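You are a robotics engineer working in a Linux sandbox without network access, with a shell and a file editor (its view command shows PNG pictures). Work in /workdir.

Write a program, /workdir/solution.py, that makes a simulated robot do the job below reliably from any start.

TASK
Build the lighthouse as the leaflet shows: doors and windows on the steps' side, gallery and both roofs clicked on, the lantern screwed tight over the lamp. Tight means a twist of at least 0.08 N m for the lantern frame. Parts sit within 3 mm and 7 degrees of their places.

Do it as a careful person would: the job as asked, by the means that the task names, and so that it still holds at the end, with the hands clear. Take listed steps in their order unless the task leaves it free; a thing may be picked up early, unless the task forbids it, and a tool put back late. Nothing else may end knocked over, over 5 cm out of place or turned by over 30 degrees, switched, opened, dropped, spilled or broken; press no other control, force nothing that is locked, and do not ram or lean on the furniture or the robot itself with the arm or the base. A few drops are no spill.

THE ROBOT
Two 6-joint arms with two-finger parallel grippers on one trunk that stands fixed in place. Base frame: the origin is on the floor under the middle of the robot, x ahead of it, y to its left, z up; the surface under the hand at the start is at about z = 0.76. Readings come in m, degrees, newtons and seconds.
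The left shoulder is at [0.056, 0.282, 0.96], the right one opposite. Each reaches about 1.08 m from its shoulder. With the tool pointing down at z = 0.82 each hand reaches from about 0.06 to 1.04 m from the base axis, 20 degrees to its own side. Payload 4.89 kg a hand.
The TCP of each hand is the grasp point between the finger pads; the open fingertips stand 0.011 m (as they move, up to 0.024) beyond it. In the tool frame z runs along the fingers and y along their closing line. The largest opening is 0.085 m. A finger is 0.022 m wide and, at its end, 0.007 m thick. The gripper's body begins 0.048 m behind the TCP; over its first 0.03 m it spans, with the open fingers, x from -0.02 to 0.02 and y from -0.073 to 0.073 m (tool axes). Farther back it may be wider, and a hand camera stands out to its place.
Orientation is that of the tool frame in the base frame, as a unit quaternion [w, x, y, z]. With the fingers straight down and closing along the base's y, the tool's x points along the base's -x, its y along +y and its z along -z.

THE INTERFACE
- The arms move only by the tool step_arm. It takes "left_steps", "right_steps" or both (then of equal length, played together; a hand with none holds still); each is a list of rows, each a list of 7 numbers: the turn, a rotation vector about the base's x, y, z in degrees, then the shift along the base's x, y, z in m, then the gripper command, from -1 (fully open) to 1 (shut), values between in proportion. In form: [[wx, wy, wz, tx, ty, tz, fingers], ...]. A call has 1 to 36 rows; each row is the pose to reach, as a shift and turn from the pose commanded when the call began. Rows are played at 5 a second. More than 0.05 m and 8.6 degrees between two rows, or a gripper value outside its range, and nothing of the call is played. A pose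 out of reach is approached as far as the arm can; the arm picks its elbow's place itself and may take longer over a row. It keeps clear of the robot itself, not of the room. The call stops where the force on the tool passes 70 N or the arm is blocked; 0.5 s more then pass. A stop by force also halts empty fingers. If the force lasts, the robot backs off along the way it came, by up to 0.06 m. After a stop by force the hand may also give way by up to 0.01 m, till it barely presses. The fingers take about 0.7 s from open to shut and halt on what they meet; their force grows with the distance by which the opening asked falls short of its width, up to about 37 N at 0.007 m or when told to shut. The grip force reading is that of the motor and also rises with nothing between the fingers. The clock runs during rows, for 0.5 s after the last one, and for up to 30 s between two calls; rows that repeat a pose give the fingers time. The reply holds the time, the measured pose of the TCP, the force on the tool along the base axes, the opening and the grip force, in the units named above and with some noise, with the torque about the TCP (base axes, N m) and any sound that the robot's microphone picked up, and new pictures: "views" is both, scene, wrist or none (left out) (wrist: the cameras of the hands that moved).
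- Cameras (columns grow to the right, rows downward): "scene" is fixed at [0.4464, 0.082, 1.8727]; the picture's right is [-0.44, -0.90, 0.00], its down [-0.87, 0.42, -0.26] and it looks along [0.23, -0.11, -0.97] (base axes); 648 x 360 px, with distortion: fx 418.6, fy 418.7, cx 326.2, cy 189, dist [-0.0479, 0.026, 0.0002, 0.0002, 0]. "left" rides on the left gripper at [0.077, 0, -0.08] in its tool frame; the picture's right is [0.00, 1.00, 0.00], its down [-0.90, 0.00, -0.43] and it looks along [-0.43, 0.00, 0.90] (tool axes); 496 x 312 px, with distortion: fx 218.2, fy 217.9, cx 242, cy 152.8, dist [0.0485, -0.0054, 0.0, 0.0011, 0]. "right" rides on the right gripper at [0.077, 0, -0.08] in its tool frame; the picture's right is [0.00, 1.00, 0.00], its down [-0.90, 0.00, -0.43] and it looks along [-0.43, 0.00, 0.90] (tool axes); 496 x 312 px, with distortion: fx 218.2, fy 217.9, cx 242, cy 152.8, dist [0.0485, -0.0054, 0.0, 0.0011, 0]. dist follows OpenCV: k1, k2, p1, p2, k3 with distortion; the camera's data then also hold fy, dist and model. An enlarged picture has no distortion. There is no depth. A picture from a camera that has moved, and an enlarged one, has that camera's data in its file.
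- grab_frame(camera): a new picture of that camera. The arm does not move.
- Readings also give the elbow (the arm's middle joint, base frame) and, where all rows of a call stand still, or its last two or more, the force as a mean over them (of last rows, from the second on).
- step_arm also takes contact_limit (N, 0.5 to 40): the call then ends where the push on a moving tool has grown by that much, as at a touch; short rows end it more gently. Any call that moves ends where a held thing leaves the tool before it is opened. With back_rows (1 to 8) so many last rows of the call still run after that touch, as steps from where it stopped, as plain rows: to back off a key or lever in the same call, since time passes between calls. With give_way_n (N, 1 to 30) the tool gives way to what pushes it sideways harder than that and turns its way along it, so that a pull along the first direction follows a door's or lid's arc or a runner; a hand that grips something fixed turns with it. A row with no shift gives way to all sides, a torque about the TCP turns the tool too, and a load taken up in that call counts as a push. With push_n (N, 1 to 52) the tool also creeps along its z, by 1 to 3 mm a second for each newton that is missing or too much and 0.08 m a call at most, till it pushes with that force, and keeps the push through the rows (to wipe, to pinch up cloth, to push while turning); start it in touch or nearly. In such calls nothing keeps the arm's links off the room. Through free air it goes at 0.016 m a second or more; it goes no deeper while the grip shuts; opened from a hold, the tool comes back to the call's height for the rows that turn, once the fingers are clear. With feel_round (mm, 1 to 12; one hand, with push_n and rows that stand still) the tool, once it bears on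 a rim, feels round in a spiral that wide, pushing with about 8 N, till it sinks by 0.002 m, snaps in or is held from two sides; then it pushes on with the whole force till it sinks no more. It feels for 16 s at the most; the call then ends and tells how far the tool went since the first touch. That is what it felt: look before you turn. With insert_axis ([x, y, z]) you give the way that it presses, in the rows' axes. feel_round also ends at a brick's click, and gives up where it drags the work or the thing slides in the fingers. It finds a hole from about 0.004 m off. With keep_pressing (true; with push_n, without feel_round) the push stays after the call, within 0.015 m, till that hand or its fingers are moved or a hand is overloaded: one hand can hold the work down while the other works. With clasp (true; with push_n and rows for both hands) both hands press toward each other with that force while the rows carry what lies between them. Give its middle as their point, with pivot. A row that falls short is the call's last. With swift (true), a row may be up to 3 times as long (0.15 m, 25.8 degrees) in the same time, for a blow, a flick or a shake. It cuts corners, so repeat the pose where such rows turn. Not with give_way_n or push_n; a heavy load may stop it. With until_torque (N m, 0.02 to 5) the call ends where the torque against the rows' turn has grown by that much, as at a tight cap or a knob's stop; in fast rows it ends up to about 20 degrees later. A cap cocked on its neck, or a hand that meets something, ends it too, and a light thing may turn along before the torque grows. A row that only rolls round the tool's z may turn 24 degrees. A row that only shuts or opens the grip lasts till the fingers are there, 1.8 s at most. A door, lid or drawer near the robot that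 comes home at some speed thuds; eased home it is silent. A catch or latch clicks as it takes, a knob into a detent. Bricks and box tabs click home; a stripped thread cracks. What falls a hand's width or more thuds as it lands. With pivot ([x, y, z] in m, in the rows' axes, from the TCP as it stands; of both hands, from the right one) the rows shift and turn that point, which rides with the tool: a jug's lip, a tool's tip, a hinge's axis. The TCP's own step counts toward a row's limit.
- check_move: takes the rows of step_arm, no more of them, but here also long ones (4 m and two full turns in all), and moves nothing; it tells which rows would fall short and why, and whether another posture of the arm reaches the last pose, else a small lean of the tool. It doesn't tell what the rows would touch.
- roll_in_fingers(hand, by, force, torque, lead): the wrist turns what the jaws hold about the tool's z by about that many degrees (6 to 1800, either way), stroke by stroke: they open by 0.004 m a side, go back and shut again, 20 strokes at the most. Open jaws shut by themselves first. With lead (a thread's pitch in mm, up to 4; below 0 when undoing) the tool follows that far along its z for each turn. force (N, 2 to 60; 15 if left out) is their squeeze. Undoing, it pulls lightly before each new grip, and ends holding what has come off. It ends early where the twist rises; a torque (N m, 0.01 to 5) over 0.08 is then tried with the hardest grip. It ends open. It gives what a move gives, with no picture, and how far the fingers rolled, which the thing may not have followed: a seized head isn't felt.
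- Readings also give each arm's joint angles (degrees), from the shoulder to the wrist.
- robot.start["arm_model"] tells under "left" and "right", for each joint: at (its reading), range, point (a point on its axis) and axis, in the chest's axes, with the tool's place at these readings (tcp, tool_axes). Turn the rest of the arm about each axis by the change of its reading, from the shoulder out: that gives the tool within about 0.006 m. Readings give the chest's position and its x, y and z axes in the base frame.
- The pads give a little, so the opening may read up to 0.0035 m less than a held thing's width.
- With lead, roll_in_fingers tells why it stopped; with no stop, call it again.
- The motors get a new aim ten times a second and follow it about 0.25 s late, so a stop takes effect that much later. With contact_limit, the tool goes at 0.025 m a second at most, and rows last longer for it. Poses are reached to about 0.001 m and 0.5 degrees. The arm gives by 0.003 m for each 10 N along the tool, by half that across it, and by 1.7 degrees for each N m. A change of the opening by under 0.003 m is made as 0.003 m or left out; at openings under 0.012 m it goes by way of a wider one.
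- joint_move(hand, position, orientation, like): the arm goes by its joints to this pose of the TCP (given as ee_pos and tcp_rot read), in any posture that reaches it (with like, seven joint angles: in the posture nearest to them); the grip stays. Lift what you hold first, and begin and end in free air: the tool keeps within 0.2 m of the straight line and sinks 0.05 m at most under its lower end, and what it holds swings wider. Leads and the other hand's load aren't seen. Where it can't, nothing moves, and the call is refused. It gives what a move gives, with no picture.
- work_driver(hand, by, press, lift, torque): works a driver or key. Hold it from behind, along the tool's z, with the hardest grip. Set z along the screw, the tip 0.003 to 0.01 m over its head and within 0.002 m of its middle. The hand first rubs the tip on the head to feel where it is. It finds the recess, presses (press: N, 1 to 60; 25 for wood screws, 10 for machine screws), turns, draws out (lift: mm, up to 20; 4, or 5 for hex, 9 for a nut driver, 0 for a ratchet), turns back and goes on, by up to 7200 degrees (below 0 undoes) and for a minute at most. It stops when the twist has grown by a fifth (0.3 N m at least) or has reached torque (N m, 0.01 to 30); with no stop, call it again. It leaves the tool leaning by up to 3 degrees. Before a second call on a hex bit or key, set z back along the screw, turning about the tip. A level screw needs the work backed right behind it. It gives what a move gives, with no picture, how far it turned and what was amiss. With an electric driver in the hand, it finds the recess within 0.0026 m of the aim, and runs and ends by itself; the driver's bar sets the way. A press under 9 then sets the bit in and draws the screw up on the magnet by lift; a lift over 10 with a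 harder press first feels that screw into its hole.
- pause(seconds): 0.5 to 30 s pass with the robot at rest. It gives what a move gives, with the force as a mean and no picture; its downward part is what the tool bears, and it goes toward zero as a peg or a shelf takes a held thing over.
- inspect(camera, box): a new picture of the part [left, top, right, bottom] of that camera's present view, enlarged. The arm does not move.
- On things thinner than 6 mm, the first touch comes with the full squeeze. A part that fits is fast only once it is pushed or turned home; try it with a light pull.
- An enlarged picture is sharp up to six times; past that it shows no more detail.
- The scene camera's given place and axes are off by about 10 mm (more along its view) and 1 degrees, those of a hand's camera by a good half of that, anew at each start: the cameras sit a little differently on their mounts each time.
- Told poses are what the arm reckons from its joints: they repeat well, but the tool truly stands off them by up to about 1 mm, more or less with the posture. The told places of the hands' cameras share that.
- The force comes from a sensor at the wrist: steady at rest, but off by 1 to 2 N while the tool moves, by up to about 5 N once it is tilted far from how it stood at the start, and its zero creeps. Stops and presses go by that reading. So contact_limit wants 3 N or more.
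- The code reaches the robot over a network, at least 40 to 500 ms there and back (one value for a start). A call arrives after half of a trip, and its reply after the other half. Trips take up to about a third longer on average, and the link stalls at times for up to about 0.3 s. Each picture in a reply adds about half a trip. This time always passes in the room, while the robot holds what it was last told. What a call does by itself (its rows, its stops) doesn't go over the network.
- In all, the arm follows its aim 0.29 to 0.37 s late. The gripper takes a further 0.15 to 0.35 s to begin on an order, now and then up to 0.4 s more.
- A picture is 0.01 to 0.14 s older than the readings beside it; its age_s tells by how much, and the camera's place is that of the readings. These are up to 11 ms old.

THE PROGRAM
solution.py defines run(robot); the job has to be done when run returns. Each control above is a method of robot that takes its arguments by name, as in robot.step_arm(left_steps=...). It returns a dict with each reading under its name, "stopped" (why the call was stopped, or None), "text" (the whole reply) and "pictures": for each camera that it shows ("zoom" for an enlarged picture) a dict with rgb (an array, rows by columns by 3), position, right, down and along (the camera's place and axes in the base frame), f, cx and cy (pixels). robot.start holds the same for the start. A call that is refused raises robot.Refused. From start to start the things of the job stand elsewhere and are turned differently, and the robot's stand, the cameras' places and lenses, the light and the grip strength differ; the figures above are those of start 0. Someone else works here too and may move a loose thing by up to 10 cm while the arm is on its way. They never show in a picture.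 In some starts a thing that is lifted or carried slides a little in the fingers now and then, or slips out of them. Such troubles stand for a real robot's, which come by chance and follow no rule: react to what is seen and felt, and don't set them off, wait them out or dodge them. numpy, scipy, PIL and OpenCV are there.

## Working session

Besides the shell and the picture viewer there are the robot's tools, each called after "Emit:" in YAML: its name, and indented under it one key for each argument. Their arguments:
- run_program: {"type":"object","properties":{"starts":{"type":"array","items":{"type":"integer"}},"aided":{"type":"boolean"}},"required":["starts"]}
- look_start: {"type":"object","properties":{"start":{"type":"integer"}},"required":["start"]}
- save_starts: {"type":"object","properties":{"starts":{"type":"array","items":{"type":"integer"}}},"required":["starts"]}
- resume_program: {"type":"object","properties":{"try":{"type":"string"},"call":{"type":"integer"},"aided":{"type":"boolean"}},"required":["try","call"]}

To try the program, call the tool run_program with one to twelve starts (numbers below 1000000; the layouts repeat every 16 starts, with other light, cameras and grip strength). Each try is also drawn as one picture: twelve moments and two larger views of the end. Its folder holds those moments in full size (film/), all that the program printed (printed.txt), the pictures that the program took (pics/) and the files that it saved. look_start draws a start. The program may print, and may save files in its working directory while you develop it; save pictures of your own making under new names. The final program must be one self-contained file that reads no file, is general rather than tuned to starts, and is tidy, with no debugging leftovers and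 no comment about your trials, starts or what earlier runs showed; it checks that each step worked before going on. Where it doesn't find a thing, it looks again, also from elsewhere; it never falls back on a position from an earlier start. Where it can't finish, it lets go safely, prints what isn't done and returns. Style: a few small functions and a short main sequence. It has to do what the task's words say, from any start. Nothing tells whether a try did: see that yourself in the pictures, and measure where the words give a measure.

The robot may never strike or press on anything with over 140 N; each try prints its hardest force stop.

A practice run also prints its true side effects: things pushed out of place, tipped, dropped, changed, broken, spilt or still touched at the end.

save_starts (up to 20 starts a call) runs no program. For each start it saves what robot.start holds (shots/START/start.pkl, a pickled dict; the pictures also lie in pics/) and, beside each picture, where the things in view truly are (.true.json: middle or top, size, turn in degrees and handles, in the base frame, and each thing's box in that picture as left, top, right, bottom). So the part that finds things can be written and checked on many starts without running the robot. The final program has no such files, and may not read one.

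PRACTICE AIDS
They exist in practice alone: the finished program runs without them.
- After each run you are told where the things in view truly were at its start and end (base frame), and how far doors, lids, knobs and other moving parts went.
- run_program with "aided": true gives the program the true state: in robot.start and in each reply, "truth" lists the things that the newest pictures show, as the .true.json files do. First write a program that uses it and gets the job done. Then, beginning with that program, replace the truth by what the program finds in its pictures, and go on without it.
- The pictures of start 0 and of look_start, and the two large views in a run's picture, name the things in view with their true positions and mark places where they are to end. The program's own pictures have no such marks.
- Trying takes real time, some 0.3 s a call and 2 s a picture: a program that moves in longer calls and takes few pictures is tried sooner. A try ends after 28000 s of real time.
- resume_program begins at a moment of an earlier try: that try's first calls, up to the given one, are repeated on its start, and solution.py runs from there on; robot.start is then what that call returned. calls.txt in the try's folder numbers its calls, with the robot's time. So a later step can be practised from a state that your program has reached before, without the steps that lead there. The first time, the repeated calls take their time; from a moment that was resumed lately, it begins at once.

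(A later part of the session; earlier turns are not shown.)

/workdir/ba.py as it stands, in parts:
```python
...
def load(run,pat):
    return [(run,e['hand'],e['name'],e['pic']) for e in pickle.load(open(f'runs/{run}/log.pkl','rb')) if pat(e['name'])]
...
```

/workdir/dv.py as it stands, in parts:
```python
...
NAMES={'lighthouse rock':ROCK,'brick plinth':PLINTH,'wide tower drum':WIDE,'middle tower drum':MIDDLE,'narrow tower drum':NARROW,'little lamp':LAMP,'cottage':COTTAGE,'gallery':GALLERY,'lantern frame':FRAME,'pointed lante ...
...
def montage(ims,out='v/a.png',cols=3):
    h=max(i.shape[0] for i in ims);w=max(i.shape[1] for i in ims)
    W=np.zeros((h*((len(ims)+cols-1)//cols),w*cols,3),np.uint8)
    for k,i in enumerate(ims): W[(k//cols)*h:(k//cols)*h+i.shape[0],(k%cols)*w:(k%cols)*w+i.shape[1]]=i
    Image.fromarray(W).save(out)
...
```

```bash
cd /workdir && cat solution.py proto_lib.py lib0.py tile.py; ls runs/007_start0 runs/007_start0/pics | head -80; cat shots/0/pics/000_scene.true.json | head -60
```

```text
import cv2
import numpy as np
from scipy import ndimage
from scipy.spatial.transform import Rotation

MM = 0.001
X, Y, Z = np.eye(3)


# ---------------------------------------------------------------- poses (4 x 4 matrices)

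def pose(position=(0, 0, 0), axes=np.eye(3)):
    T = np.eye(4)
    T[:3, :3], T[:3, 3] = axes, position
    return T


def turn(axis, degrees):
    return pose(axes=Rotation.from_rotvec(np.radians(degrees) * np.asarray(axis)).as_matrix())


def apply(T, points):
    return points @ T[:3, :3].T + T[:3, 3]


def unit(v):
    return v / (np.linalg.norm(v, axis=-1, keepdims=True) + 1e-12)


def nudge(T, step, about):
    """T shifted by step[:3] and turned by the rotation vector step[3:] about a point."""
    R = Rotation.from_rotvec(step[3:]).as_matrix()
    return pose(about + step[:3] - R @ about, R) @ T


def angle(u, v):
    return np.degrees(np.arccos(np.clip(unit(u) @ unit(v), -1, 1)))


inv = np.linalg.inv
DOWN = turn(Y, 180)
import pickle
from PIL import Image
np.set_printoptions(precision=2,suppress=True,linewidth=200)
def tip(w): return (np.sqrt(57.15**2-(w/MM/2-5.3)**2)-32.6)*MM
class P:
    def __init__(s,robot): s.robot=robot; s.r=dict(robot.start); s.log=[]; s.g={'left':-1,'right':-1}; s.n=0
    def call(s,name,**kw):
        r=getattr(s.robot,name)(**kw); s.r.update(r); s.n+=1; return r
    def tool(s,h): return pose(s.r[h+'_ee_pos'],Rotation.from_quat(np.roll(s.r[h+'_tcp_rot'],-1)).as_matrix())
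    def az(s,T): return np.degrees(np.arctan2(-T[1,0],-T[0,0]))
    def say(s,h,tag):
        r=s.r; extra=[l for l in r['text'].split('\n') if not l.startswith(('left','right','t:','chest','truth','stopped')) and len(l)<400]
        print(s.n,tag,s.tool(h)[:3,3]/MM,round(s.az(s.tool(h)),1),r[h+'_force'],r[h+'_moment'],r[h+'_gripper_width'],(r['stopped'] or '')[:60],extra)
    def move(s,h,T,step=0.04,hold=0,say=None,**kw):
        T0=s.tool(h); d=T[:3,3]-T0[:3,3]
        a=s.az(T)-s.az(T0); res=Rotation.from_matrix((T@inv(turn(Z,a)@T0))[:3,:3]).as_rotvec()
        n=int(max(abs(a)/8+np.linalg.norm(res)*57/8,np.linalg.norm(d)/step))+1
        rows=[[*(Rotation.from_rotvec(res*k)*Rotation.from_rotvec(Z*np.radians(a)*k)).as_rotvec(degrees=True),*(d*k),s.g[h]] for k in np.arange(1,n+1)/n]
        s.call('step_arm',**{h+'_steps':rows+[rows[-1]]*hold},**kw)
        if say: s.say(h,say)
    def still(s,h,n,say=None,**kw):
        s.call('step_arm',**{h+'_steps':[[0]*6+[s.g[h]]]*n},**kw)
        if say: s.say(h,say)
    def grip(s,h,w,say=None): s.g[h]=1-2*w/.085; s.still(h,1,say)
    def zoom(s,h,X,size,name):
        C=s.tool(h)@pose([.077,0,-.08],np.array([[0,1,0],[-.903,0,-.43],[-.43,0,.903]]).T)
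        d=apply(inv(C),np.array(X)); u,v=np.array([242,152.8])+218.2*d[:2]/d[2]; w=218.2*size/d[2]
        r=s.call('inspect',camera=h,box=[max(0,int(u-w*1.59)),max(0,int(v-w)),min(496,int(u+w*1.59)),min(312,int(v+w))])
        q=r['pictures']['zoom']; Image.fromarray(q['rgb']).save(name+'.png')
        s.log.append(dict(name=name,hand=h,pic=q,p=s.r[h+'_ee_pos'],q=s.r[h+'_tcp_rot'],w=s.r[h+'_gripper_width'],truth=r.get('truth')))
        pickle.dump(s.log,open('log.pkl','wb'))
        return {t['name']:t for t in r.get('truth') or []}

def run(robot):
    b=P(robot); h='right'; up=lambda d:pose([0,0,d*MM]); b.g[h]=1-2*.048/.085
    def tr(k):
        t=b.zoom(h,apply(b.tool(h),Z*.03),.05,k); print('   ',k,'rel',(t['lantern frame']['yaw']-t['gallery']['yaw'])%360,[(n[:6],t[n]['yaw']) for n in ('narrow tower drum','gallery')],t['lantern frame']['centre'],t['pointed lantern roof']['centre'],t['pointed lantern roof']['tilt']); return t
    p=b.tool(h)[:3,3]
    b.move(h,pose(p)@turn(Z,80)@DOWN); b.grip(h,0,'shut'); b.still(h,6,'zero')
    b.call('step_arm',right_steps=[[0,0,-8*i,0,0,0,1] for i in range(1,15)]); b.say(h,'t'); tr('a')
    b.still(h,6,'rest')
    for i in range(2):
        b.call('step_arm',right_steps=[[0,0,0,0,0,0,1]]*8+[[0,0,-4*i,0,0,0,1] for i in range(1,6)]+[[0,0,-20,0,0,0,1]]*4,push_n=30); b.say(h,'pushturn'); tr(f'b{i}')
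    b.grip(h,.05,'open'); b.move(h,pose(p)@turn(Z,40)@DOWN)
    G=pose([.6675,.0425+.012,.97+.0155])@turn(X,-90)@turn(Z,90)@DOWN
    b.g['left']=-1
    r=b.call('joint_move',hand='left',position=list(G[:3,3]+[0,.15,.05]),orientation=list(np.roll(Rotation.from_matrix(G[:3,:3]).as_quat(),1))); print(b.r['left_joint angles'])
    def shift(d,n): b.call('step_arm',left_steps=[[0,0,0,*(d*k/n),b.g['left']] for k in range(1,n+1)]); b.say('left','L')
    shift(G[:3,3]+[0,.07,0]-b.tool('left')[:3,3],4); shift(G[:3,3]-b.tool('left')[:3,3],4); b.grip('left',0,'Lshut'); b.zoom('left',G[:3,3],.06,'left')
    b.grip(h,0,'shut'); b.still(h,6,'zero')
    for i in range(8):
        b.call('step_arm',right_steps=[[0,0,-4,0,0,0,1]]+[[0,0,-8,0,0,0,1]]*5); b.say(h,'t')
        if i%2: tr(f'c{i}')
        if b.r['right_moment'][2]>.4: break
    b.grip(h,.05,'open'); b.grip('left',.085,'Lopen'); shift(np.array([0,.15,0]),5)
    b.move(h,up(70)@b.tool(h)); t=tr('d')
    c=t['pointed lantern roof']['centre']; G=pose([*c[:2],.769+.0015+tip(.041)])@DOWN
    b.move(h,pose([*c[:2],b.tool(h)[2,3]])@DOWN); b.move(h,G); b.grip(h,0,'shut'); b.move(h,up(300)@G)
    f=t['lantern frame']['centre']; H=pose([f[0],f[1],1.026+.0015+tip(.041)])@DOWN
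    b.move(h,up(20)@H); b.move(h,up(4)@H,say='over'); t=tr('e')
    d=np.subtract(t['lantern frame']['centre'],t['pointed lantern roof']['centre'])
    b.call('step_arm',right_steps=[[0,0,0,d[0],d[1],-.002*i,1] for i in range(1,8)],contact_limit=3); b.say(h,'touch')
    b.still(h,6,'push',push_n=6); tr('f')
    b.still(h,6,'push',push_n=12)
    b.still(h,6,'push',push_n=25); tr('g')
import pickle
from PIL import Image
np.set_printoptions(precision=2,suppress=True,linewidth=200)
def tip(w): return (np.sqrt(57.15**2-(w/MM/2-5.3)**2)-32.6)*MM
class P:
    def __init__(s,robot): s.robot=robot; s.r=dict(robot.start); s.log=[]; s.g={'left':-1,'right':-1}; s.n=0
    def call(s,name,**kw):
        r=getattr(s.robot,name)(**kw); s.r.update(r); s.n+=1; return r
    def tool(s,h): return pose(s.r[h+'_ee_pos'],Rotation.from_quat(np.roll(s.r[h+'_tcp_rot'],-1)).as_matrix())
    def az(s,T): return np.degrees(np.arctan2(-T[1,0],-T[0,0]))
    def say(s,h,tag):
        r=s.r; extra=[l for l in r['text'].split('\n') if not l.startswith(('left','right','t:','chest','truth','stopped')) and len(l)<400]
        print(s.n,tag,s.tool(h)[:3,3]/MM,round(s.az(s.tool(h)),1),r[h+'_force'],r[h+'_moment'],r[h+'_gripper_width'],(r['stopped'] or '')[:60],extra)
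    def move(s,h,T,step=0.04,hold=0,say=None,**kw):
        T0=s.tool(h); d=T[:3,3]-T0[:3,3]
        a=s.az(T)-s.az(T0); res=Rotation.from_matrix((T@inv(turn(Z,a)@T0))[:3,:3]).as_rotvec()
        n=int(max(abs(a)/8+np.linalg.norm(res)*57/8,np.linalg.norm(d)/step))+1
        rows=[[*(Rotation.from_rotvec(res*k)*Rotation.from_rotvec(Z*np.radians(a)*k)).as_rotvec(degrees=True),*(d*k),s.g[h]] for k in np.arange(1,n+1)/n]
        s.call('step_arm',**{h+'_steps':rows+[rows[-1]]*hold},**kw)
        if say: s.say(h,say)
    def still(s,h,n,say=None,**kw):
        s.call('step_arm',**{h+'_steps':[[0]*6+[s.g[h]]]*n},**kw)
        if say: s.say(h,say)
    def grip(s,h,w,say=None): s.g[h]=1-2*w/.085; s.still(h,1,say)
    def zoom(s,h,X,size,name):
        C=s.tool(h)@pose([.077,0,-.08],np.array([[0,1,0],[-.903,0,-.43],[-.43,0,.903]]).T)
        d=apply(inv(C),np.array(X)); u,v=np.array([242,152.8])+218.2*d[:2]/d[2]; w=218.2*size/d[2]
        r=s.call('inspect',camera=h,box=[max(0,int(u-w*1.59)),max(0,int(v-w)),min(496,int(u+w*1.59)),min(312,int(v+w))])
        q=r['pictures']['zoom']; Image.fromarray(q['rgb']).save(name+'.png')
        s.log.append(dict(name=name,hand=h,pic=q,p=s.r[h+'_ee_pos'],q=s.r[h+'_tcp_rot'],w=s.r[h+'_gripper_width'],truth=r.get('truth')))
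        pickle.dump(s.log,open('log.pkl','wb'))
        return {t['name']:t for t in r.get('truth') or []}
import numpy as np, pickle
from scipy.spatial.transform import Rotation as Rot
from PIL import Image

def mat(q): return Rot.from_quat([q[1],q[2],q[3],q[0]]).as_matrix()
DOWN=np.diag([-1.,1,-1])
def Rz(a): return Rot.from_euler('z',a,degrees=True).as_matrix()
def Ry(a): return Rot.from_euler('y',a,degrees=True).as_matrix()
def Rx(a): return Rot.from_euler('x',a,degrees=True).as_matrix()
CAMP=np.array([0.077,0,-0.08]); CAMA=np.array([-0.43,0,0.903])
class B:
    def __init__(s,robot): s.robot=robot; s.r=robot.start; s.log=[]
    def move(s,h,p,R,g=-1,**kw):
        r=s.r; p0=np.array(r[h+'_ee_pos']); R0=mat(r[h+'_tcp_rot'])
        w=Rot.from_matrix(R@R0.T).as_rotvec(degrees=True); d=np.array(p)-p0
        n=int(max(np.linalg.norm(w)/8,np.linalg.norm(d)/0.045))+1
        rows=[list(w*(i+1)/n)+list(d*(i+1)/n)+[g] for i in range(n)]
        rows+= [rows[-1]]*2
        s.r=s.robot.step_arm(**{h+'_steps':rows},**kw)
        print(h,np.round(p,4),s.r[h+'_ee_pos'],s.r[h+'_joint angles'],s.r['stopped'],s.r[h+'_force'],s.r[h+'_gripper_width'])
    def cam(s,h):
        p=np.array(s.r[h+'_ee_pos']); R=mat(s.r[h+'_tcp_rot'])
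        return dict(position=p+R@CAMP,right=R[:,1],down=R@[-0.903,0,-0.43],along=R@CAMA,f=218.2,cx=242,cy=152.8)
    def zoom(s,h,X,size,name,p=None):
        p=p or s.cam(h)
        d=np.array(X)-p['position']; z=d@p['along']
        u,v=p['cx']+p['f']*(d@p['right'])/z, p['cy']+p['f']*(d@p['down'])/z
        w=p['f']*size/z
        r=s.robot.inspect(camera=h,box=[max(0,int(u-w*1.59)),max(0,int(v-w)),min(496,int(u+w*1.59)),min(312,int(v+w))])
        q=r['pictures']['zoom']; s.keep(h,q,name,r)
    def keep(s,h,q,name,r):
        Image.fromarray(q['rgb']).save(name+'.png')
        s.log.append(dict(name=name,hand=h,pic=q,p=s.r[h+'_ee_pos'],q=s.r[h+'_tcp_rot'],truth=r.get('truth')))
        pickle.dump(s.log,open('log.pkl','wb'))
    def look(s,h,X,R,dist,size,name,off=-15):
        a=R@Ry(off)@CAMA
        s.move(h,np.array(X)-a*dist-R@CAMP,R)
        s.zoom(h,X,size,name)
import sys
from PIL import Image, ImageDraw
def tile(out,files,cols=3,rot=0,scale=1,label=True):
    ims=[Image.open(f).convert('RGB') for f in files]
    if rot: ims=[i.rotate(rot,expand=True) for i in ims]
    if scale!=1: ims=[i.resize((int(i.width*scale),int(i.height*scale)),Image.LANCZOS) for i in ims]
    w=max(i.width for i in ims);h=max(i.height for i in ims)
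    W=Image.new('RGB',(w*cols,h*((len(ims)+cols-1)//cols)))
    for k,i in enumerate(ims):
        if label: ImageDraw.Draw(i).text((2,2),files[k].split('/')[-1],fill=(255,0,255))
        W.paste(i,((k%cols)*w,(k//cols)*h))
    W.save(out)
if __name__=='__main__':
    tile(sys.argv[1],sys.argv[5:],int(sys.argv[2]),int(sys.argv[3]),float(sys.argv[4]))
runs/007_start0:
brick_plinth_0.png
brick_plinth_1.png
brick_plinth_2.png
brick_plinth_3.png
brick_plinth_4.png
calls.txt
cottage_0.png
cottage_1.png
cottage_2.png
cottage_3.png
cottage_4.png
cottage_roof_0.png
cottage_roof_1.png
cottage_roof_2.png
cottage_roof_3.png
cottage_roof_4.png
film
film.png
gallery_0.png
gallery_1.png
gallery_2.png
gallery_3.png
gallery_4.png
lantern_frame_0.png
lantern_frame_1.png
lantern_frame_2.png
lantern_frame_3.png
lantern_frame_4.png
lantern_frame_r0.png
lantern_frame_r1.png
little_lamp_0.png
little_lamp_1.png
little_lamp_2.png
little_lamp_3.png
little_lamp_4.png
log.pkl
middle_tower_drum_0.png
middle_tower_drum_1.png
middle_tower_drum_2.png
middle_tower_drum_3.png
middle_tower_drum_4.png
narrow_tower_drum_0.png
narrow_tower_drum_1.png
narrow_tower_drum_2.png
narrow_tower_drum_3.png
narrow_tower_drum_4.png
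pics
pointed_lantern_roof_0.png
pointed_lantern_roof_1.png
pointed_lantern_roof_2.png
pointed_lantern_roof_3.png
pointed_lantern_roof_4.png
printed.txt
solution.py
wide_tower_drum_0.png
wide_tower_drum_1.png
wide_tower_drum_2.png
wide_tower_drum_3.png
wide_tower_drum_4.png

runs/007_start0/pics:
000_left.json
000_left.png
000_right.json
000_right.png
000_scene.json
000_scene.png
023_zoom.json
023_zoom.png
030_zoom.json
030_zoom.png
036_zoom.json
036_zoom.png
042_zoom.json
042_zoom.png
045_zoom.json
045_zoom.png
050_zoom.json
050_zoom.png
{"time_s": 0.0, "things": [{"name": "lighthouse rock", "centre": [0.702, 0.063, 0.778], "size": [0.2, 0.128, 0.036], "yaw": 33.0, "tilt": 0, "foot_top_z": [0.76, 0.796], "box": [255, 172, 327, 232]}, {"name": "brick plinth", "centre": [0.74, 0.389, 0.79], "size": [0.056, 0.056, 0.042], "yaw": -65.0, "tilt": 0, "foot_top_z": [0.769, 0.811], "box": [160, 230, 180, 240]}, {"name": "wide tower drum", "centre": [0.735, 0.285, 0.801], "size": [0.053, 0.053, 0.064], "yaw": -121.0, "tilt": 0, "foot_top_z": [0.769, 0.833], "box": [194, 214, 219, 237]}, {"name": "middle tower drum", "centre": [0.638, 0.277, 0.801], "size": [0.046, 0.046, 0.064], "yaw": -159.0, "tilt": 0, "foot_top_z": [0.769, 0.833], "box": [214, 250, 223, 265]}, {"name": "narrow tower drum", "centre": [0.648, 0.496, 0.8], "size": [0.04, 0.04, 0.062], "yaw": -102.0, "tilt": 0, "foot_top_z": [0.769, 0.831]}, {"name": "little lamp", "centre": [0.657, -0.347, 0.787], "size": [0.016, 0.016, 0.037], "yaw": 44.0, "tilt": 0, "foot_top_z": [0.769, 0.806], "box": [431, 146, 440, 154]}, {"name": "cottage", "centre": [0.735, -0.408, 0.788], "size": [0.056, 0.04, 0.038], "yaw": 125.0, "tilt": 0, "foot_top_z": [0.769, 0.807], "box": [429, 102, 449, 122]}, {"name": "gallery", "centre": [0.718,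 -0.148, 0.782], "size": [0.055, 0.055, 0.026], "yaw": 119.0, "tilt": 0, "foot_top_z": [0.769, 0.795], "box": [350, 150, 371, 172]}, {"name": "lantern frame", "centre": [0.812, -0.393, 0.787], "size": [0.033, 0.031, 0.036], "yaw": -173.0, "tilt": 0, "foot_top_z": [0.769, 0.805], "box": [415, 87, 430, 104]}, {"name": "pointed lantern roof", "centre": [0.734, -0.221, 0.787], "size": [0.041, 0.041, 0.036], "yaw": 16.0, "tilt": 0, "foot_top_z": [0.769, 0.805], "box": [373, 139, 389, 154]}, {"name": "cottage roof", "centre": [0.727, -0.32, 0.781], "size": [0.062, 0.048, 0.025], "yaw": 157.0, "tilt": 0, "foot_top_z": [0.769, 0.794], "box": [404, 120, 424, 145]}, {"name": "lighthouse parts board", "centre": [0.708, -0.285, 0.764], "size": [0.31, 0.24, 0.009], "yaw": -88.0, "tilt": 0, "foot_top_z": [0.76, 0.769], "box": [336, 87, 476, 209]}, {"name": "lighthouse parts board", "centre": [0.696, 0.363, 0.764], "size": [0.31, 0.24, 0.009], "yaw": -91.0, "tilt": 0, "foot_top_z": [0.76, 0.769], "box": [116, 188, 260, 299]}, {"name": "striped menu card", "centre": [0.927, -0.404, 0.799], "size": [0.175, 0.1, 0.001], "yaw": -121.0, "tilt": 51, "foot_top_z": [0.76, 0.838], "box": [374, 39, 442, 78]}, {"name": "wrapped lifebuoy biscuit", "centre": [0.944, -0.537, 0.831], "size": [0.104, 0.08, 0.018], "yaw": -119.0, "tilt": 0, "foot_top_z": [0.822, 0.84], "box": [429, 16, 467, 43]}]}
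```

View /workdir/start0/pics/000_scene.png

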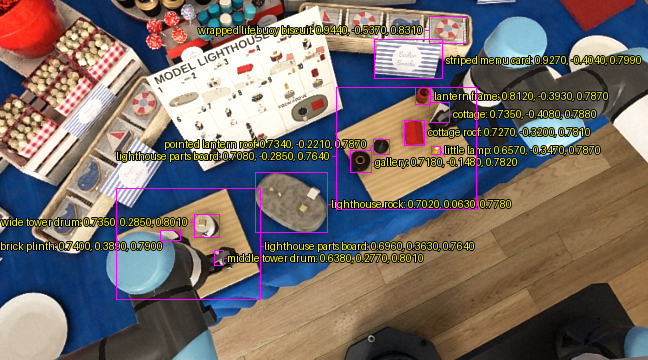

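View /workdir/v/a.png

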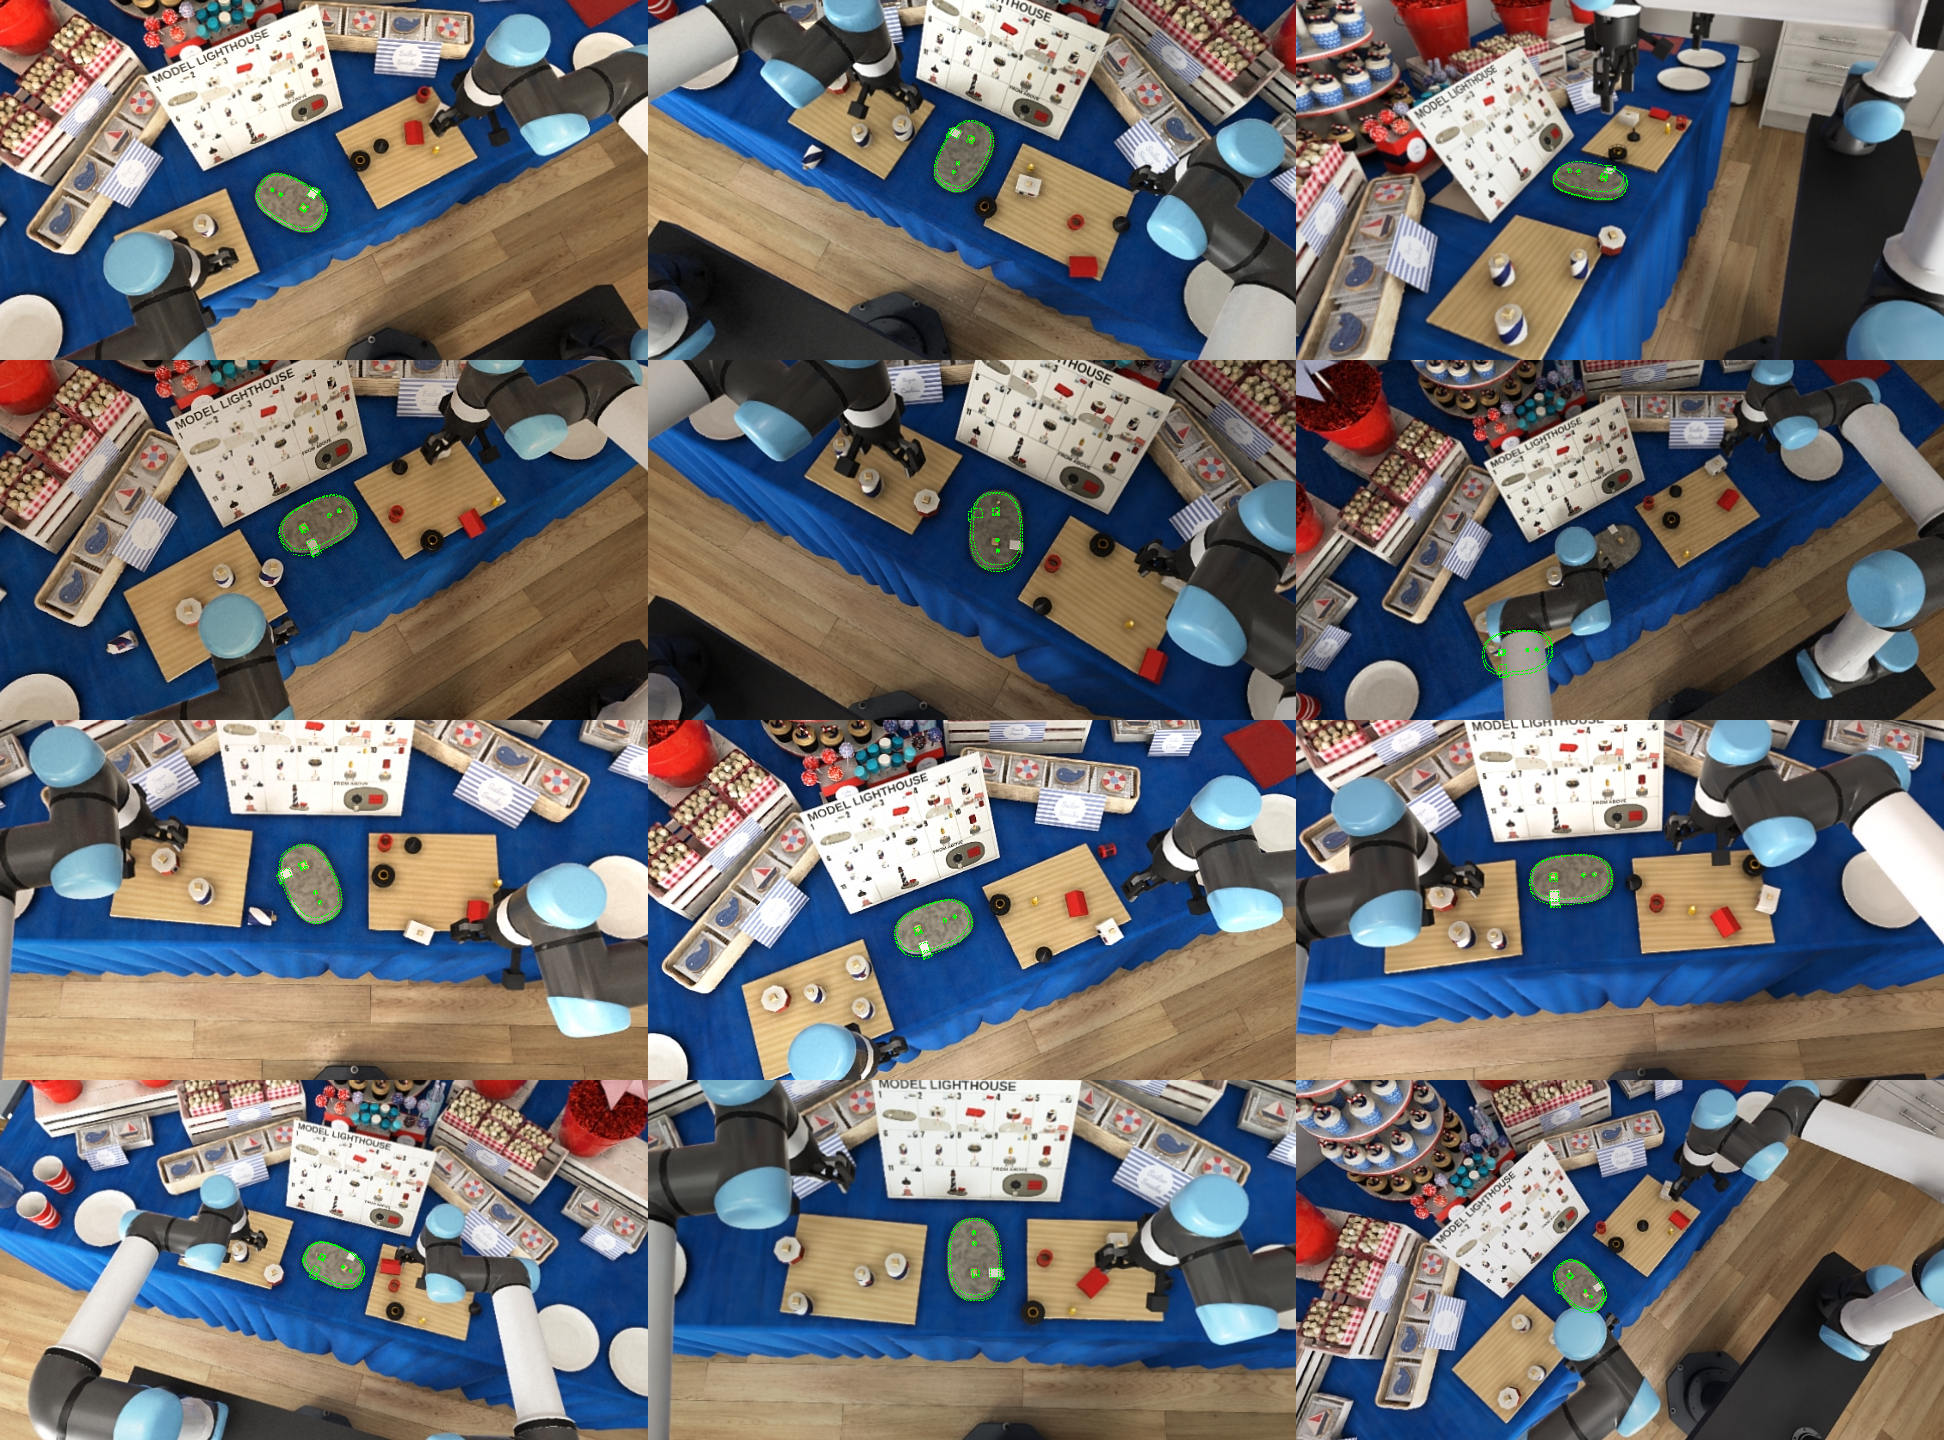

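```bash
cd /workdir && python tile.py v/a.png 5 0 0.75 $(for p in cottage cottage_roof brick_plinth wide_tower_drum narrow_tower_drum; do for i in 0 1 2 3 4; do echo runs/007_start0/${p}_$i.png; done; done) && python tile.py v/b.png 5 0 0.75 $(for p in gallery little_lamp lantern_frame pointed_lantern_roof; do for i in 0 1 2 3 4; do echo runs/007_start0/${p}_$i.png; done; done); cat runs/007_start0/solution.py | sed -n '75,140p'; nproc; free -g
```

```text
    b=P(robot); TR={t['name']:t for t in robot.start['truth']}
    def tp(t): return pose([*t['centre'][:2],t['foot_top_z'][0]])@turn(Z,t['yaw'])
    R=tp(TR['lighthouse rock']); ry=TR['lighthouse rock']['yaw']
    up=lambda d:pose([0,0,d*MM])
    T=pose([.6,-.2,1.0])@DOWN
    for i in range(6): b.move('right',T,say='corr')
    for i in range(4): b.move('right',up(-5)@b.tool('right'),say='down5')
    for i in range(2): b.call('step_arm',right_steps=[[0,0,0,0,0,-.005,-1]]); b.say('right','pure')
    for i in range(2): b.call('step_arm',right_steps=[[0,0,0,0,0,-.005,-1]],contact_limit=5); b.say('right','pure cl')
    for i in range(2): b.call('step_arm',right_steps=[[0,0,0,.0003,0,0,-1]]); b.say('right','tiny')
    plan=[('cottage','right',40,6,(45,24),180,0,8),('cottage roof','right',62,2,(45,54),180,90,25),('brick plinth','left',56.6,6,(-40,24),180,0,8),
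      ('wide tower drum','left',50,25,(-40,54),0,0,8),('middle tower drum','left',43.5,25,(-40,106),0,0,8),('narrow tower drum','left',37,25,(-40,158),0,0,8),
      ('gallery','right',55,7,(-40,210),0,0,25),('little lamp','right',16,15,(-40,226),0,0,4),('lantern frame','right',33,12,(-40,230),0,0,5),('pointed lantern roof','right',41,1.5,(-40,260),0,0,25)]
    wrap=lambda a:(a+180)%360-180
    for name,h,w,z,(x,zz),per,ph,F in plan:
        print('=====',name); k=name.replace(' ','_'); w*=MM
        o='left' if h=='right' else 'right'; sg=1 if o=='left' else -1
        if abs(b.tool(o)[1,3])<.25: b.move(o,pose([.55,.35*sg,1.12])@DOWN)
        t=TR[name]; b.move(h,pose([*t['centre'][:2],max(b.tool(h)[2,3],.9)])@DOWN); b.move(h,pose([*t['centre'][:2],.9])@DOWN)
        t=b.zoom(h,t['centre'],.045,k+'_0').get(name,t)
        dy=wrap(ry-t['yaw']) if name in [p[0] for p in plan[:6]] else 0
        if name=='cottage roof': dy=(dy+90)%180-90
        a=-dy/2
        if per: a=min((wrap(t['yaw']+ph+i*per) for i in range(360//per)),key=lambda a:max(abs(a),abs(a+dy)))
        G=pose(tp(t)[:3,3]+Z*(z*MM+tip(w)))@turn(Z,a)@DOWN
        b.g[h]=1-2*min(w+.016,.085)/.085
        b.move(h,up(60)@G); b.move(h,G,say='at'); b.grip(h,0,'shut')
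        hold=inv(b.tool(h))@tp(t); hold[1,3]=0
        b.move(h,up(70)@G,say='lift'); b.zoom(h,apply(b.tool(h),Z*.015),.04,k+'_1')
        goal=R@pose([x*MM,0,zz*MM])@turn(Z,t['yaw']+dy-ry); H=goal@inv(hold); H=pose(H[:3,3])@turn(Z,a+dy)@DOWN
        over=45 if 'frame' in name else 25
        A=up(over)@H; B=b.tool(h); B[2,3]=max(A[2,3]+.02,.9); b.move(h,B); C=A.copy(); C[2,3]=B[2,3]; b.move(h,C); b.move(h,A); b.move(h,A,say='over')
        b.zoom(h,apply(b.tool(h),Z*.03),.05,k+'_2')
        print('goal',H[:3,3]/MM)
        b.move(h,up(-8)@H,step=.003,contact_limit=4,say='touch')
        b.still(h,8,'push',push_n=F)
        b.still(h,8,'push',push_n=F)
        b.zoom(h,apply(b.tool(h),Z*.03),.05,k+'_3')
        if 'frame' in name:
            for i in range(3):
                b.call('step_arm',right_steps=[[0,0,-5*(j+1),0,0,0,1] for j in range(8)],push_n=5,until_torque=.12); b.say(h,'turn')
            for i in range(2):
                r=b.call('roll_in_fingers',hand=h,by=900,force=25,torque=.12,lead=2); b.say(h,'roll'); b.zoom(h,apply(b.tool(h),Z*.03),.05,k+f'_r{i}')
        b.grip(h,min(w+.012,.085),'open'); b.move(h,up(50)@b.tool(h)); tt=b.zoom(h,apply(b.tool(h),Z*.07),.05,k+'_4')
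        print(tt.get(name),tt.get('lighthouse rock'))
        B=b.tool(h); B[:2,3]=(.6,-.25*sg); b.move(h,B)
2
               total        used        free      shared  buff/cache   available
Mem:               3           0           3           0           0           3
Swap:              0           0           0
```

View /workdir/v/a.png

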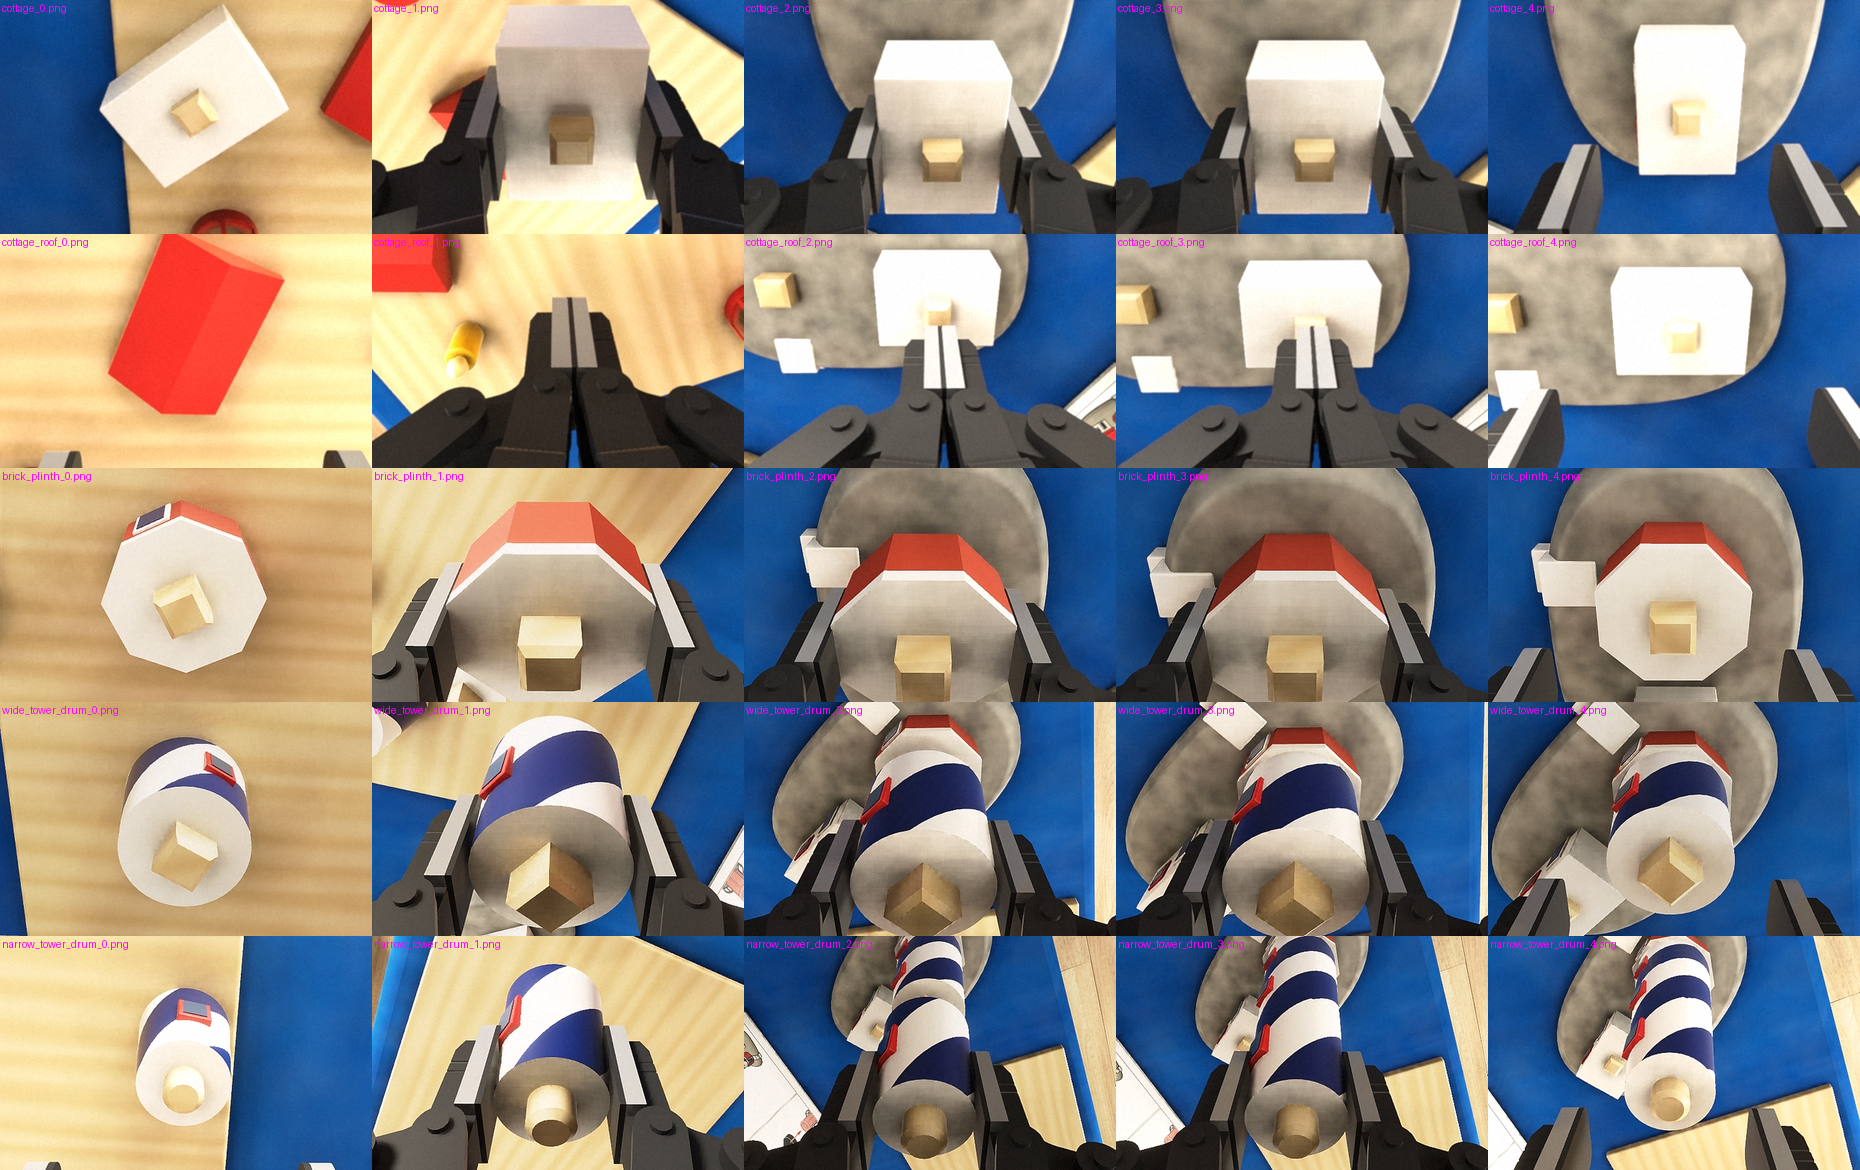

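View /workdir/v/b.png

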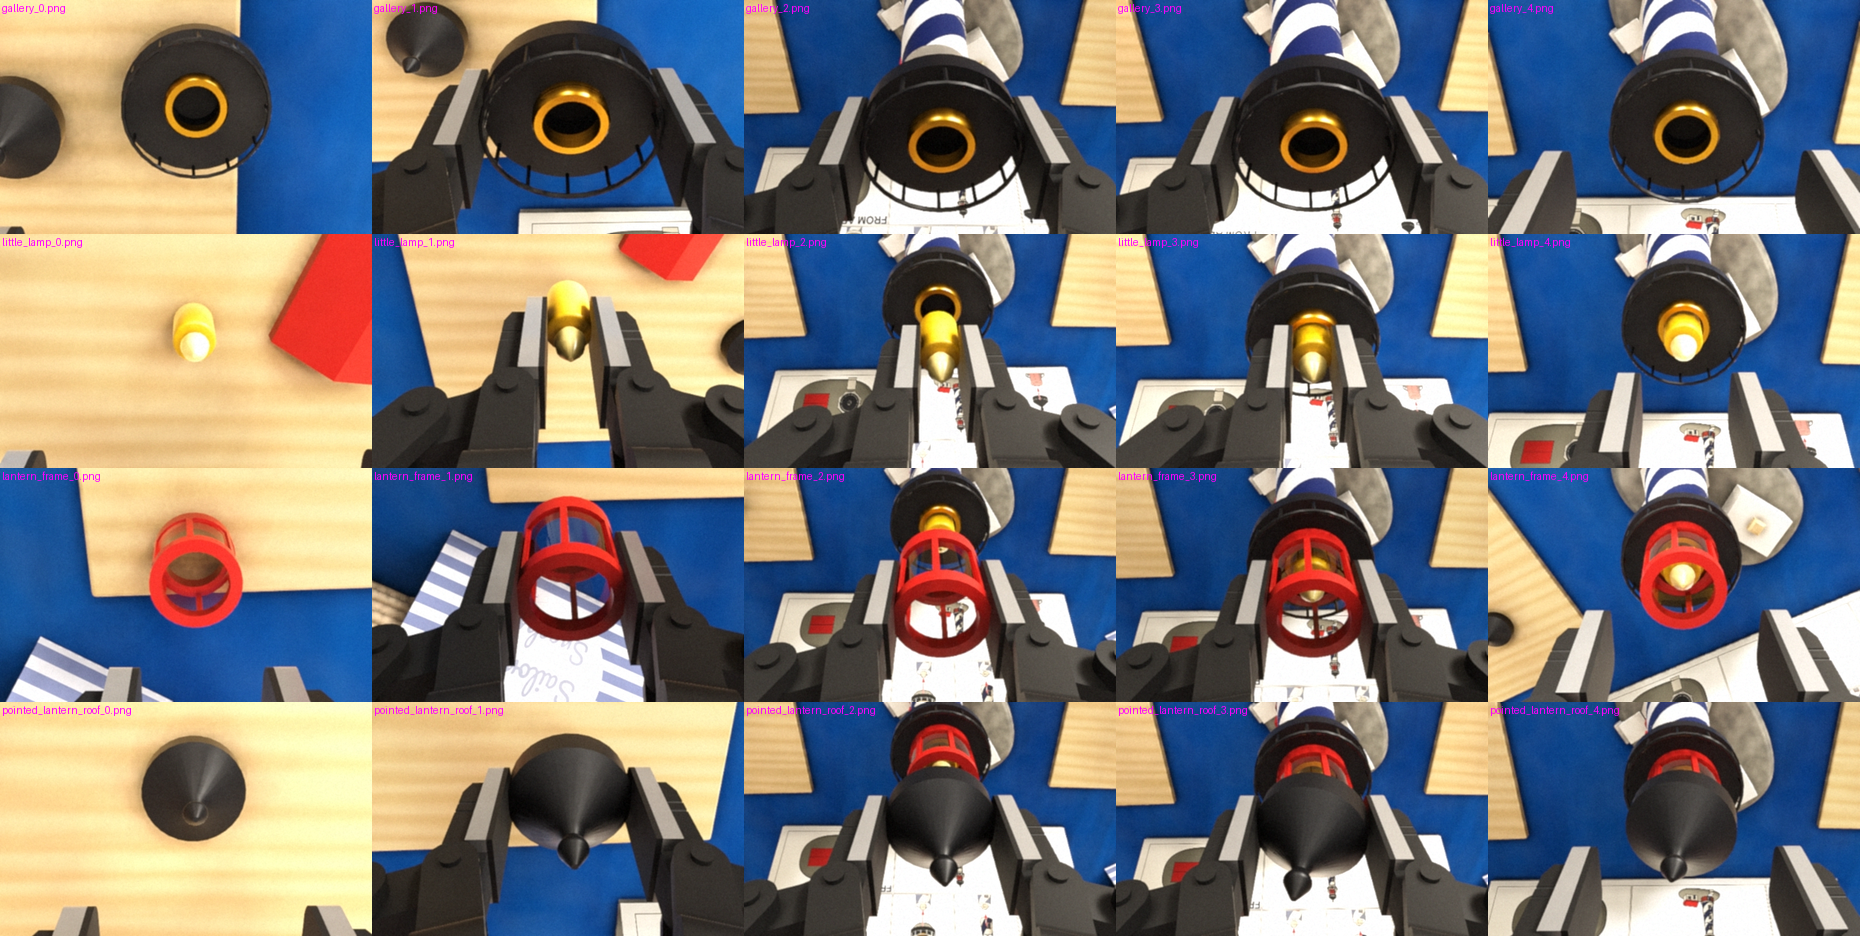

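```bash
cd /workdir && cat > t_lay.py <<'EOF'
exec(open('dv.py').read())
st=pickle.load(open('shots/0/start.pkl','rb'))
print(list(st.keys()))
for h in ('left','right'): print(h,[(j['range']) for j in st['arm_model'][h]['joints']] if 'joints' in st['arm_model'][h] else st['arm_model'][h])
ims=[]
for s in range(16):
    things={}
    for f in glob.glob(f'shots/{s}/pics/*.true.json')+glob.glob(f'shots/{s+16}/pics/*.true.json')+glob.glob(f'shots/{s+32}/pics/*.true.json'):
        for t in json.load(open(f))['things']: things[(t['name'],tuple(t['centre'][:2]))]=t
    im=np.full((230,480,3),255,np.uint8)
    P=lambda p:(int(240-p[1]*300),int(230-(p[0]-.35)*300))
    for t in things.values():
        c=np.array(t['centre'][:2]);a=np.radians(t['yaw']);R=np.array([[np.cos(a),-np.sin(a)],[np.sin(a),np.cos(a)]])
        sz=np.array(t['size'][:2])
        if 'card' in t['name']: sz[1]*=np.cos(np.radians(t['tilt']))
        pts=np.array([P(c+R@(q*sz/2)) for q in SQUARE])
        col=(0,150,0) if t['name'] in NAMES and t['tilt']<5 else (255,0,0) if t['name'] in NAMES and t['tilt']>60 else (255,150,0) if t['name'] in NAMES else (0,0,0) if 'board' in t['name'] else (0,0,255)
        cv2.polylines(im,[pts],True,col,1)
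        if col==(0,0,255): cv2.putText(im,'%d'%((t['foot_top_z'][1]-.76)*100),P(c),0,.35,col)
        if col==(255,0,0): print(s,t)
    cv2.putText(im,str(s),(3,14),0,.5,(255,0,255)); ims.append(im)
montage(ims,cols=4)
print({k[0] for k in things})
EOF
python t_lay.py
```

```text
['stopped', 'text', 't', 'left_ee_pos', 'left_tcp_rot', 'left_force', 'left_moment', 'left_gripper_width', 'left_grip_force', 'left_joint angles', 'left_elbow', 'right_ee_pos', 'right_tcp_rot', 'right_force', 'right_moment', 'right_gripper_width', 'right_grip_force', 'right_joint angles', 'right_elbow', 'chest position', 'chest axes', 'pictures', 'arm_model']
left {'at': [1.44, 4.95, 0.0, 97.65, 102.63, 89.99, 1.48], 'range': [[-170.0, 170.0], [-95.0, 112.0], [0.0, 0.0], [2.0, 164.0], [-66.0, 273.0], [-170.0, 170.0], [-175.0, 175.0]], 'point': [[0.06, 0.42, 0.0], [0.0565, 0.282, 0.0], [0.0565, 0.282, 0.0], [0.0965, 0.4121, 0.4234], [0.4789, 0.4025, 0.3379], [0.4757, 0.2755, 0.3379], [0.5758, 0.273, 0.238]], 'axis': [[0.0, 0.0, -1.0], [0.0252, 0.9997, 0.0], [0.0, 0.0, 0.0], [0.0252, 0.9997, 0.0], [-0.0252, -0.9997, 0.0], [0.9997, -0.0252, 0.0005], [-0.0005, 0.0002, 1.0]], 'slides': [False, False, False, False, False, False, False], 'tcp': [0.5758, 0.2729, 0.0959], 'tool_axes': [[-1.0, -0.0007, -0.0005], [-0.0007, 1.0, -0.0002], [0.0005, -0.0002, -1.0]]}
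right {'at': [-2.24, 11.53, 0.0, 90.71, 102.23, 90.0, -2.27], 'range': [[-170.0, 170.0], [-95.0, 112.0], [0.0, 0.0], [2.0, 164.0], [-66.0, 273.0], [-170.0, 170.0], [-175.0, 175.0]], 'point': [[0.06, -0.42, 0.0], [0.0654, -0.2821, 0.0], [0.0654, -0.2821, 0.0], [0.1452, -0.4163, 0.4164], [0.5279, -0.4313, 0.3333], [0.5329, -0.3044, 0.3333], [0.6328, -0.3083, 0.2333]], 'axis': [[0.0, 0.0, 1.0], [0.0391, 0.9992, 0.0], [0.0, 0.0, 0.0], [0.0391, 0.9992, 0.0], [-0.0391, -0.9992, 0.0], [-0.9992, 0.0391, 0.0002], [-0.0002, 0.0001, -1.0]], 'slides': [False, False, False, False, False, False, False], 'tcp': [0.6328, -0.3083, 0.0913], 'tool_axes': [[-1.0, -0.0006, 0.0002], [-0.0006, 1.0, 0.0001], [-0.0002, 0.0001, -1.0]]}
1 {'name': 'narrow tower drum', 'centre': [0.457, 0.317, 0.778], 'size': [0.04, 0.04, 0.062], 'yaw': -76.0, 'tilt': 94, 'foot_top_z': [0.752, 0.803], 'box': [349, 16, 388, 64]}
3 {'name': 'narrow tower drum', 'centre': [0.739, 0.465, 0.778], 'size': [0.04, 0.04, 0.062], 'yaw': -2.0, 'tilt': 94, 'foot_top_z': [0.748, 0.807], 'box': [362, 177, 397, 196]}
6 {'name': 'narrow tower drum', 'centre': [0.619, 0.248, 0.778], 'size': [0.04, 0.04, 0.062], 'yaw': -8.0, 'tilt': 94, 'foot_top_z': [0.748, 0.808], 'box': [147, 78, 191, 105]}
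7 {'name': 'lantern frame', 'centre': [0.837, -0.549, 0.776], 'size': [0.033, 0.031, 0.036], 'yaw': -7.0, 'tilt': 90, 'foot_top_z': [0.755, 0.796]}
13 {'name': 'little lamp', 'centre': [0.812, -0.279, 0.768], 'size': [0.016, 0.016, 0.037], 'yaw': -90.0, 'tilt': 90, 'foot_top_z': [0.757, 0.779], 'box': [-6, 180, 10, 197]}
14 {'name': 'little lamp', 'centre': [0.567, -0.479, 0.768], 'size': [0.016, 0.016, 0.037], 'yaw': 90.0, 'tilt': 90, 'foot_top_z': [0.757, 0.779]}
15 {'name': 'lantern frame', 'centre': [0.506, -0.303, 0.776], 'size': [0.033, 0.031, 0.036], 'yaw': -103.0, 'tilt': 90, 'foot_top_z': [0.753, 0.798]}
{'lantern frame', 'lighthouse parts board', 'leaflet', 'lighthouse rock', 'striped menu card', 'wide tower drum', 'cottage', 'wrapped whale biscuit', 'wrapped lifebuoy biscuit', 'gallery', 'pointed lantern roof', 'cottage roof', 'little lamp', 'narrow tower drum', 'middle tower drum', 'brick plinth'}
```

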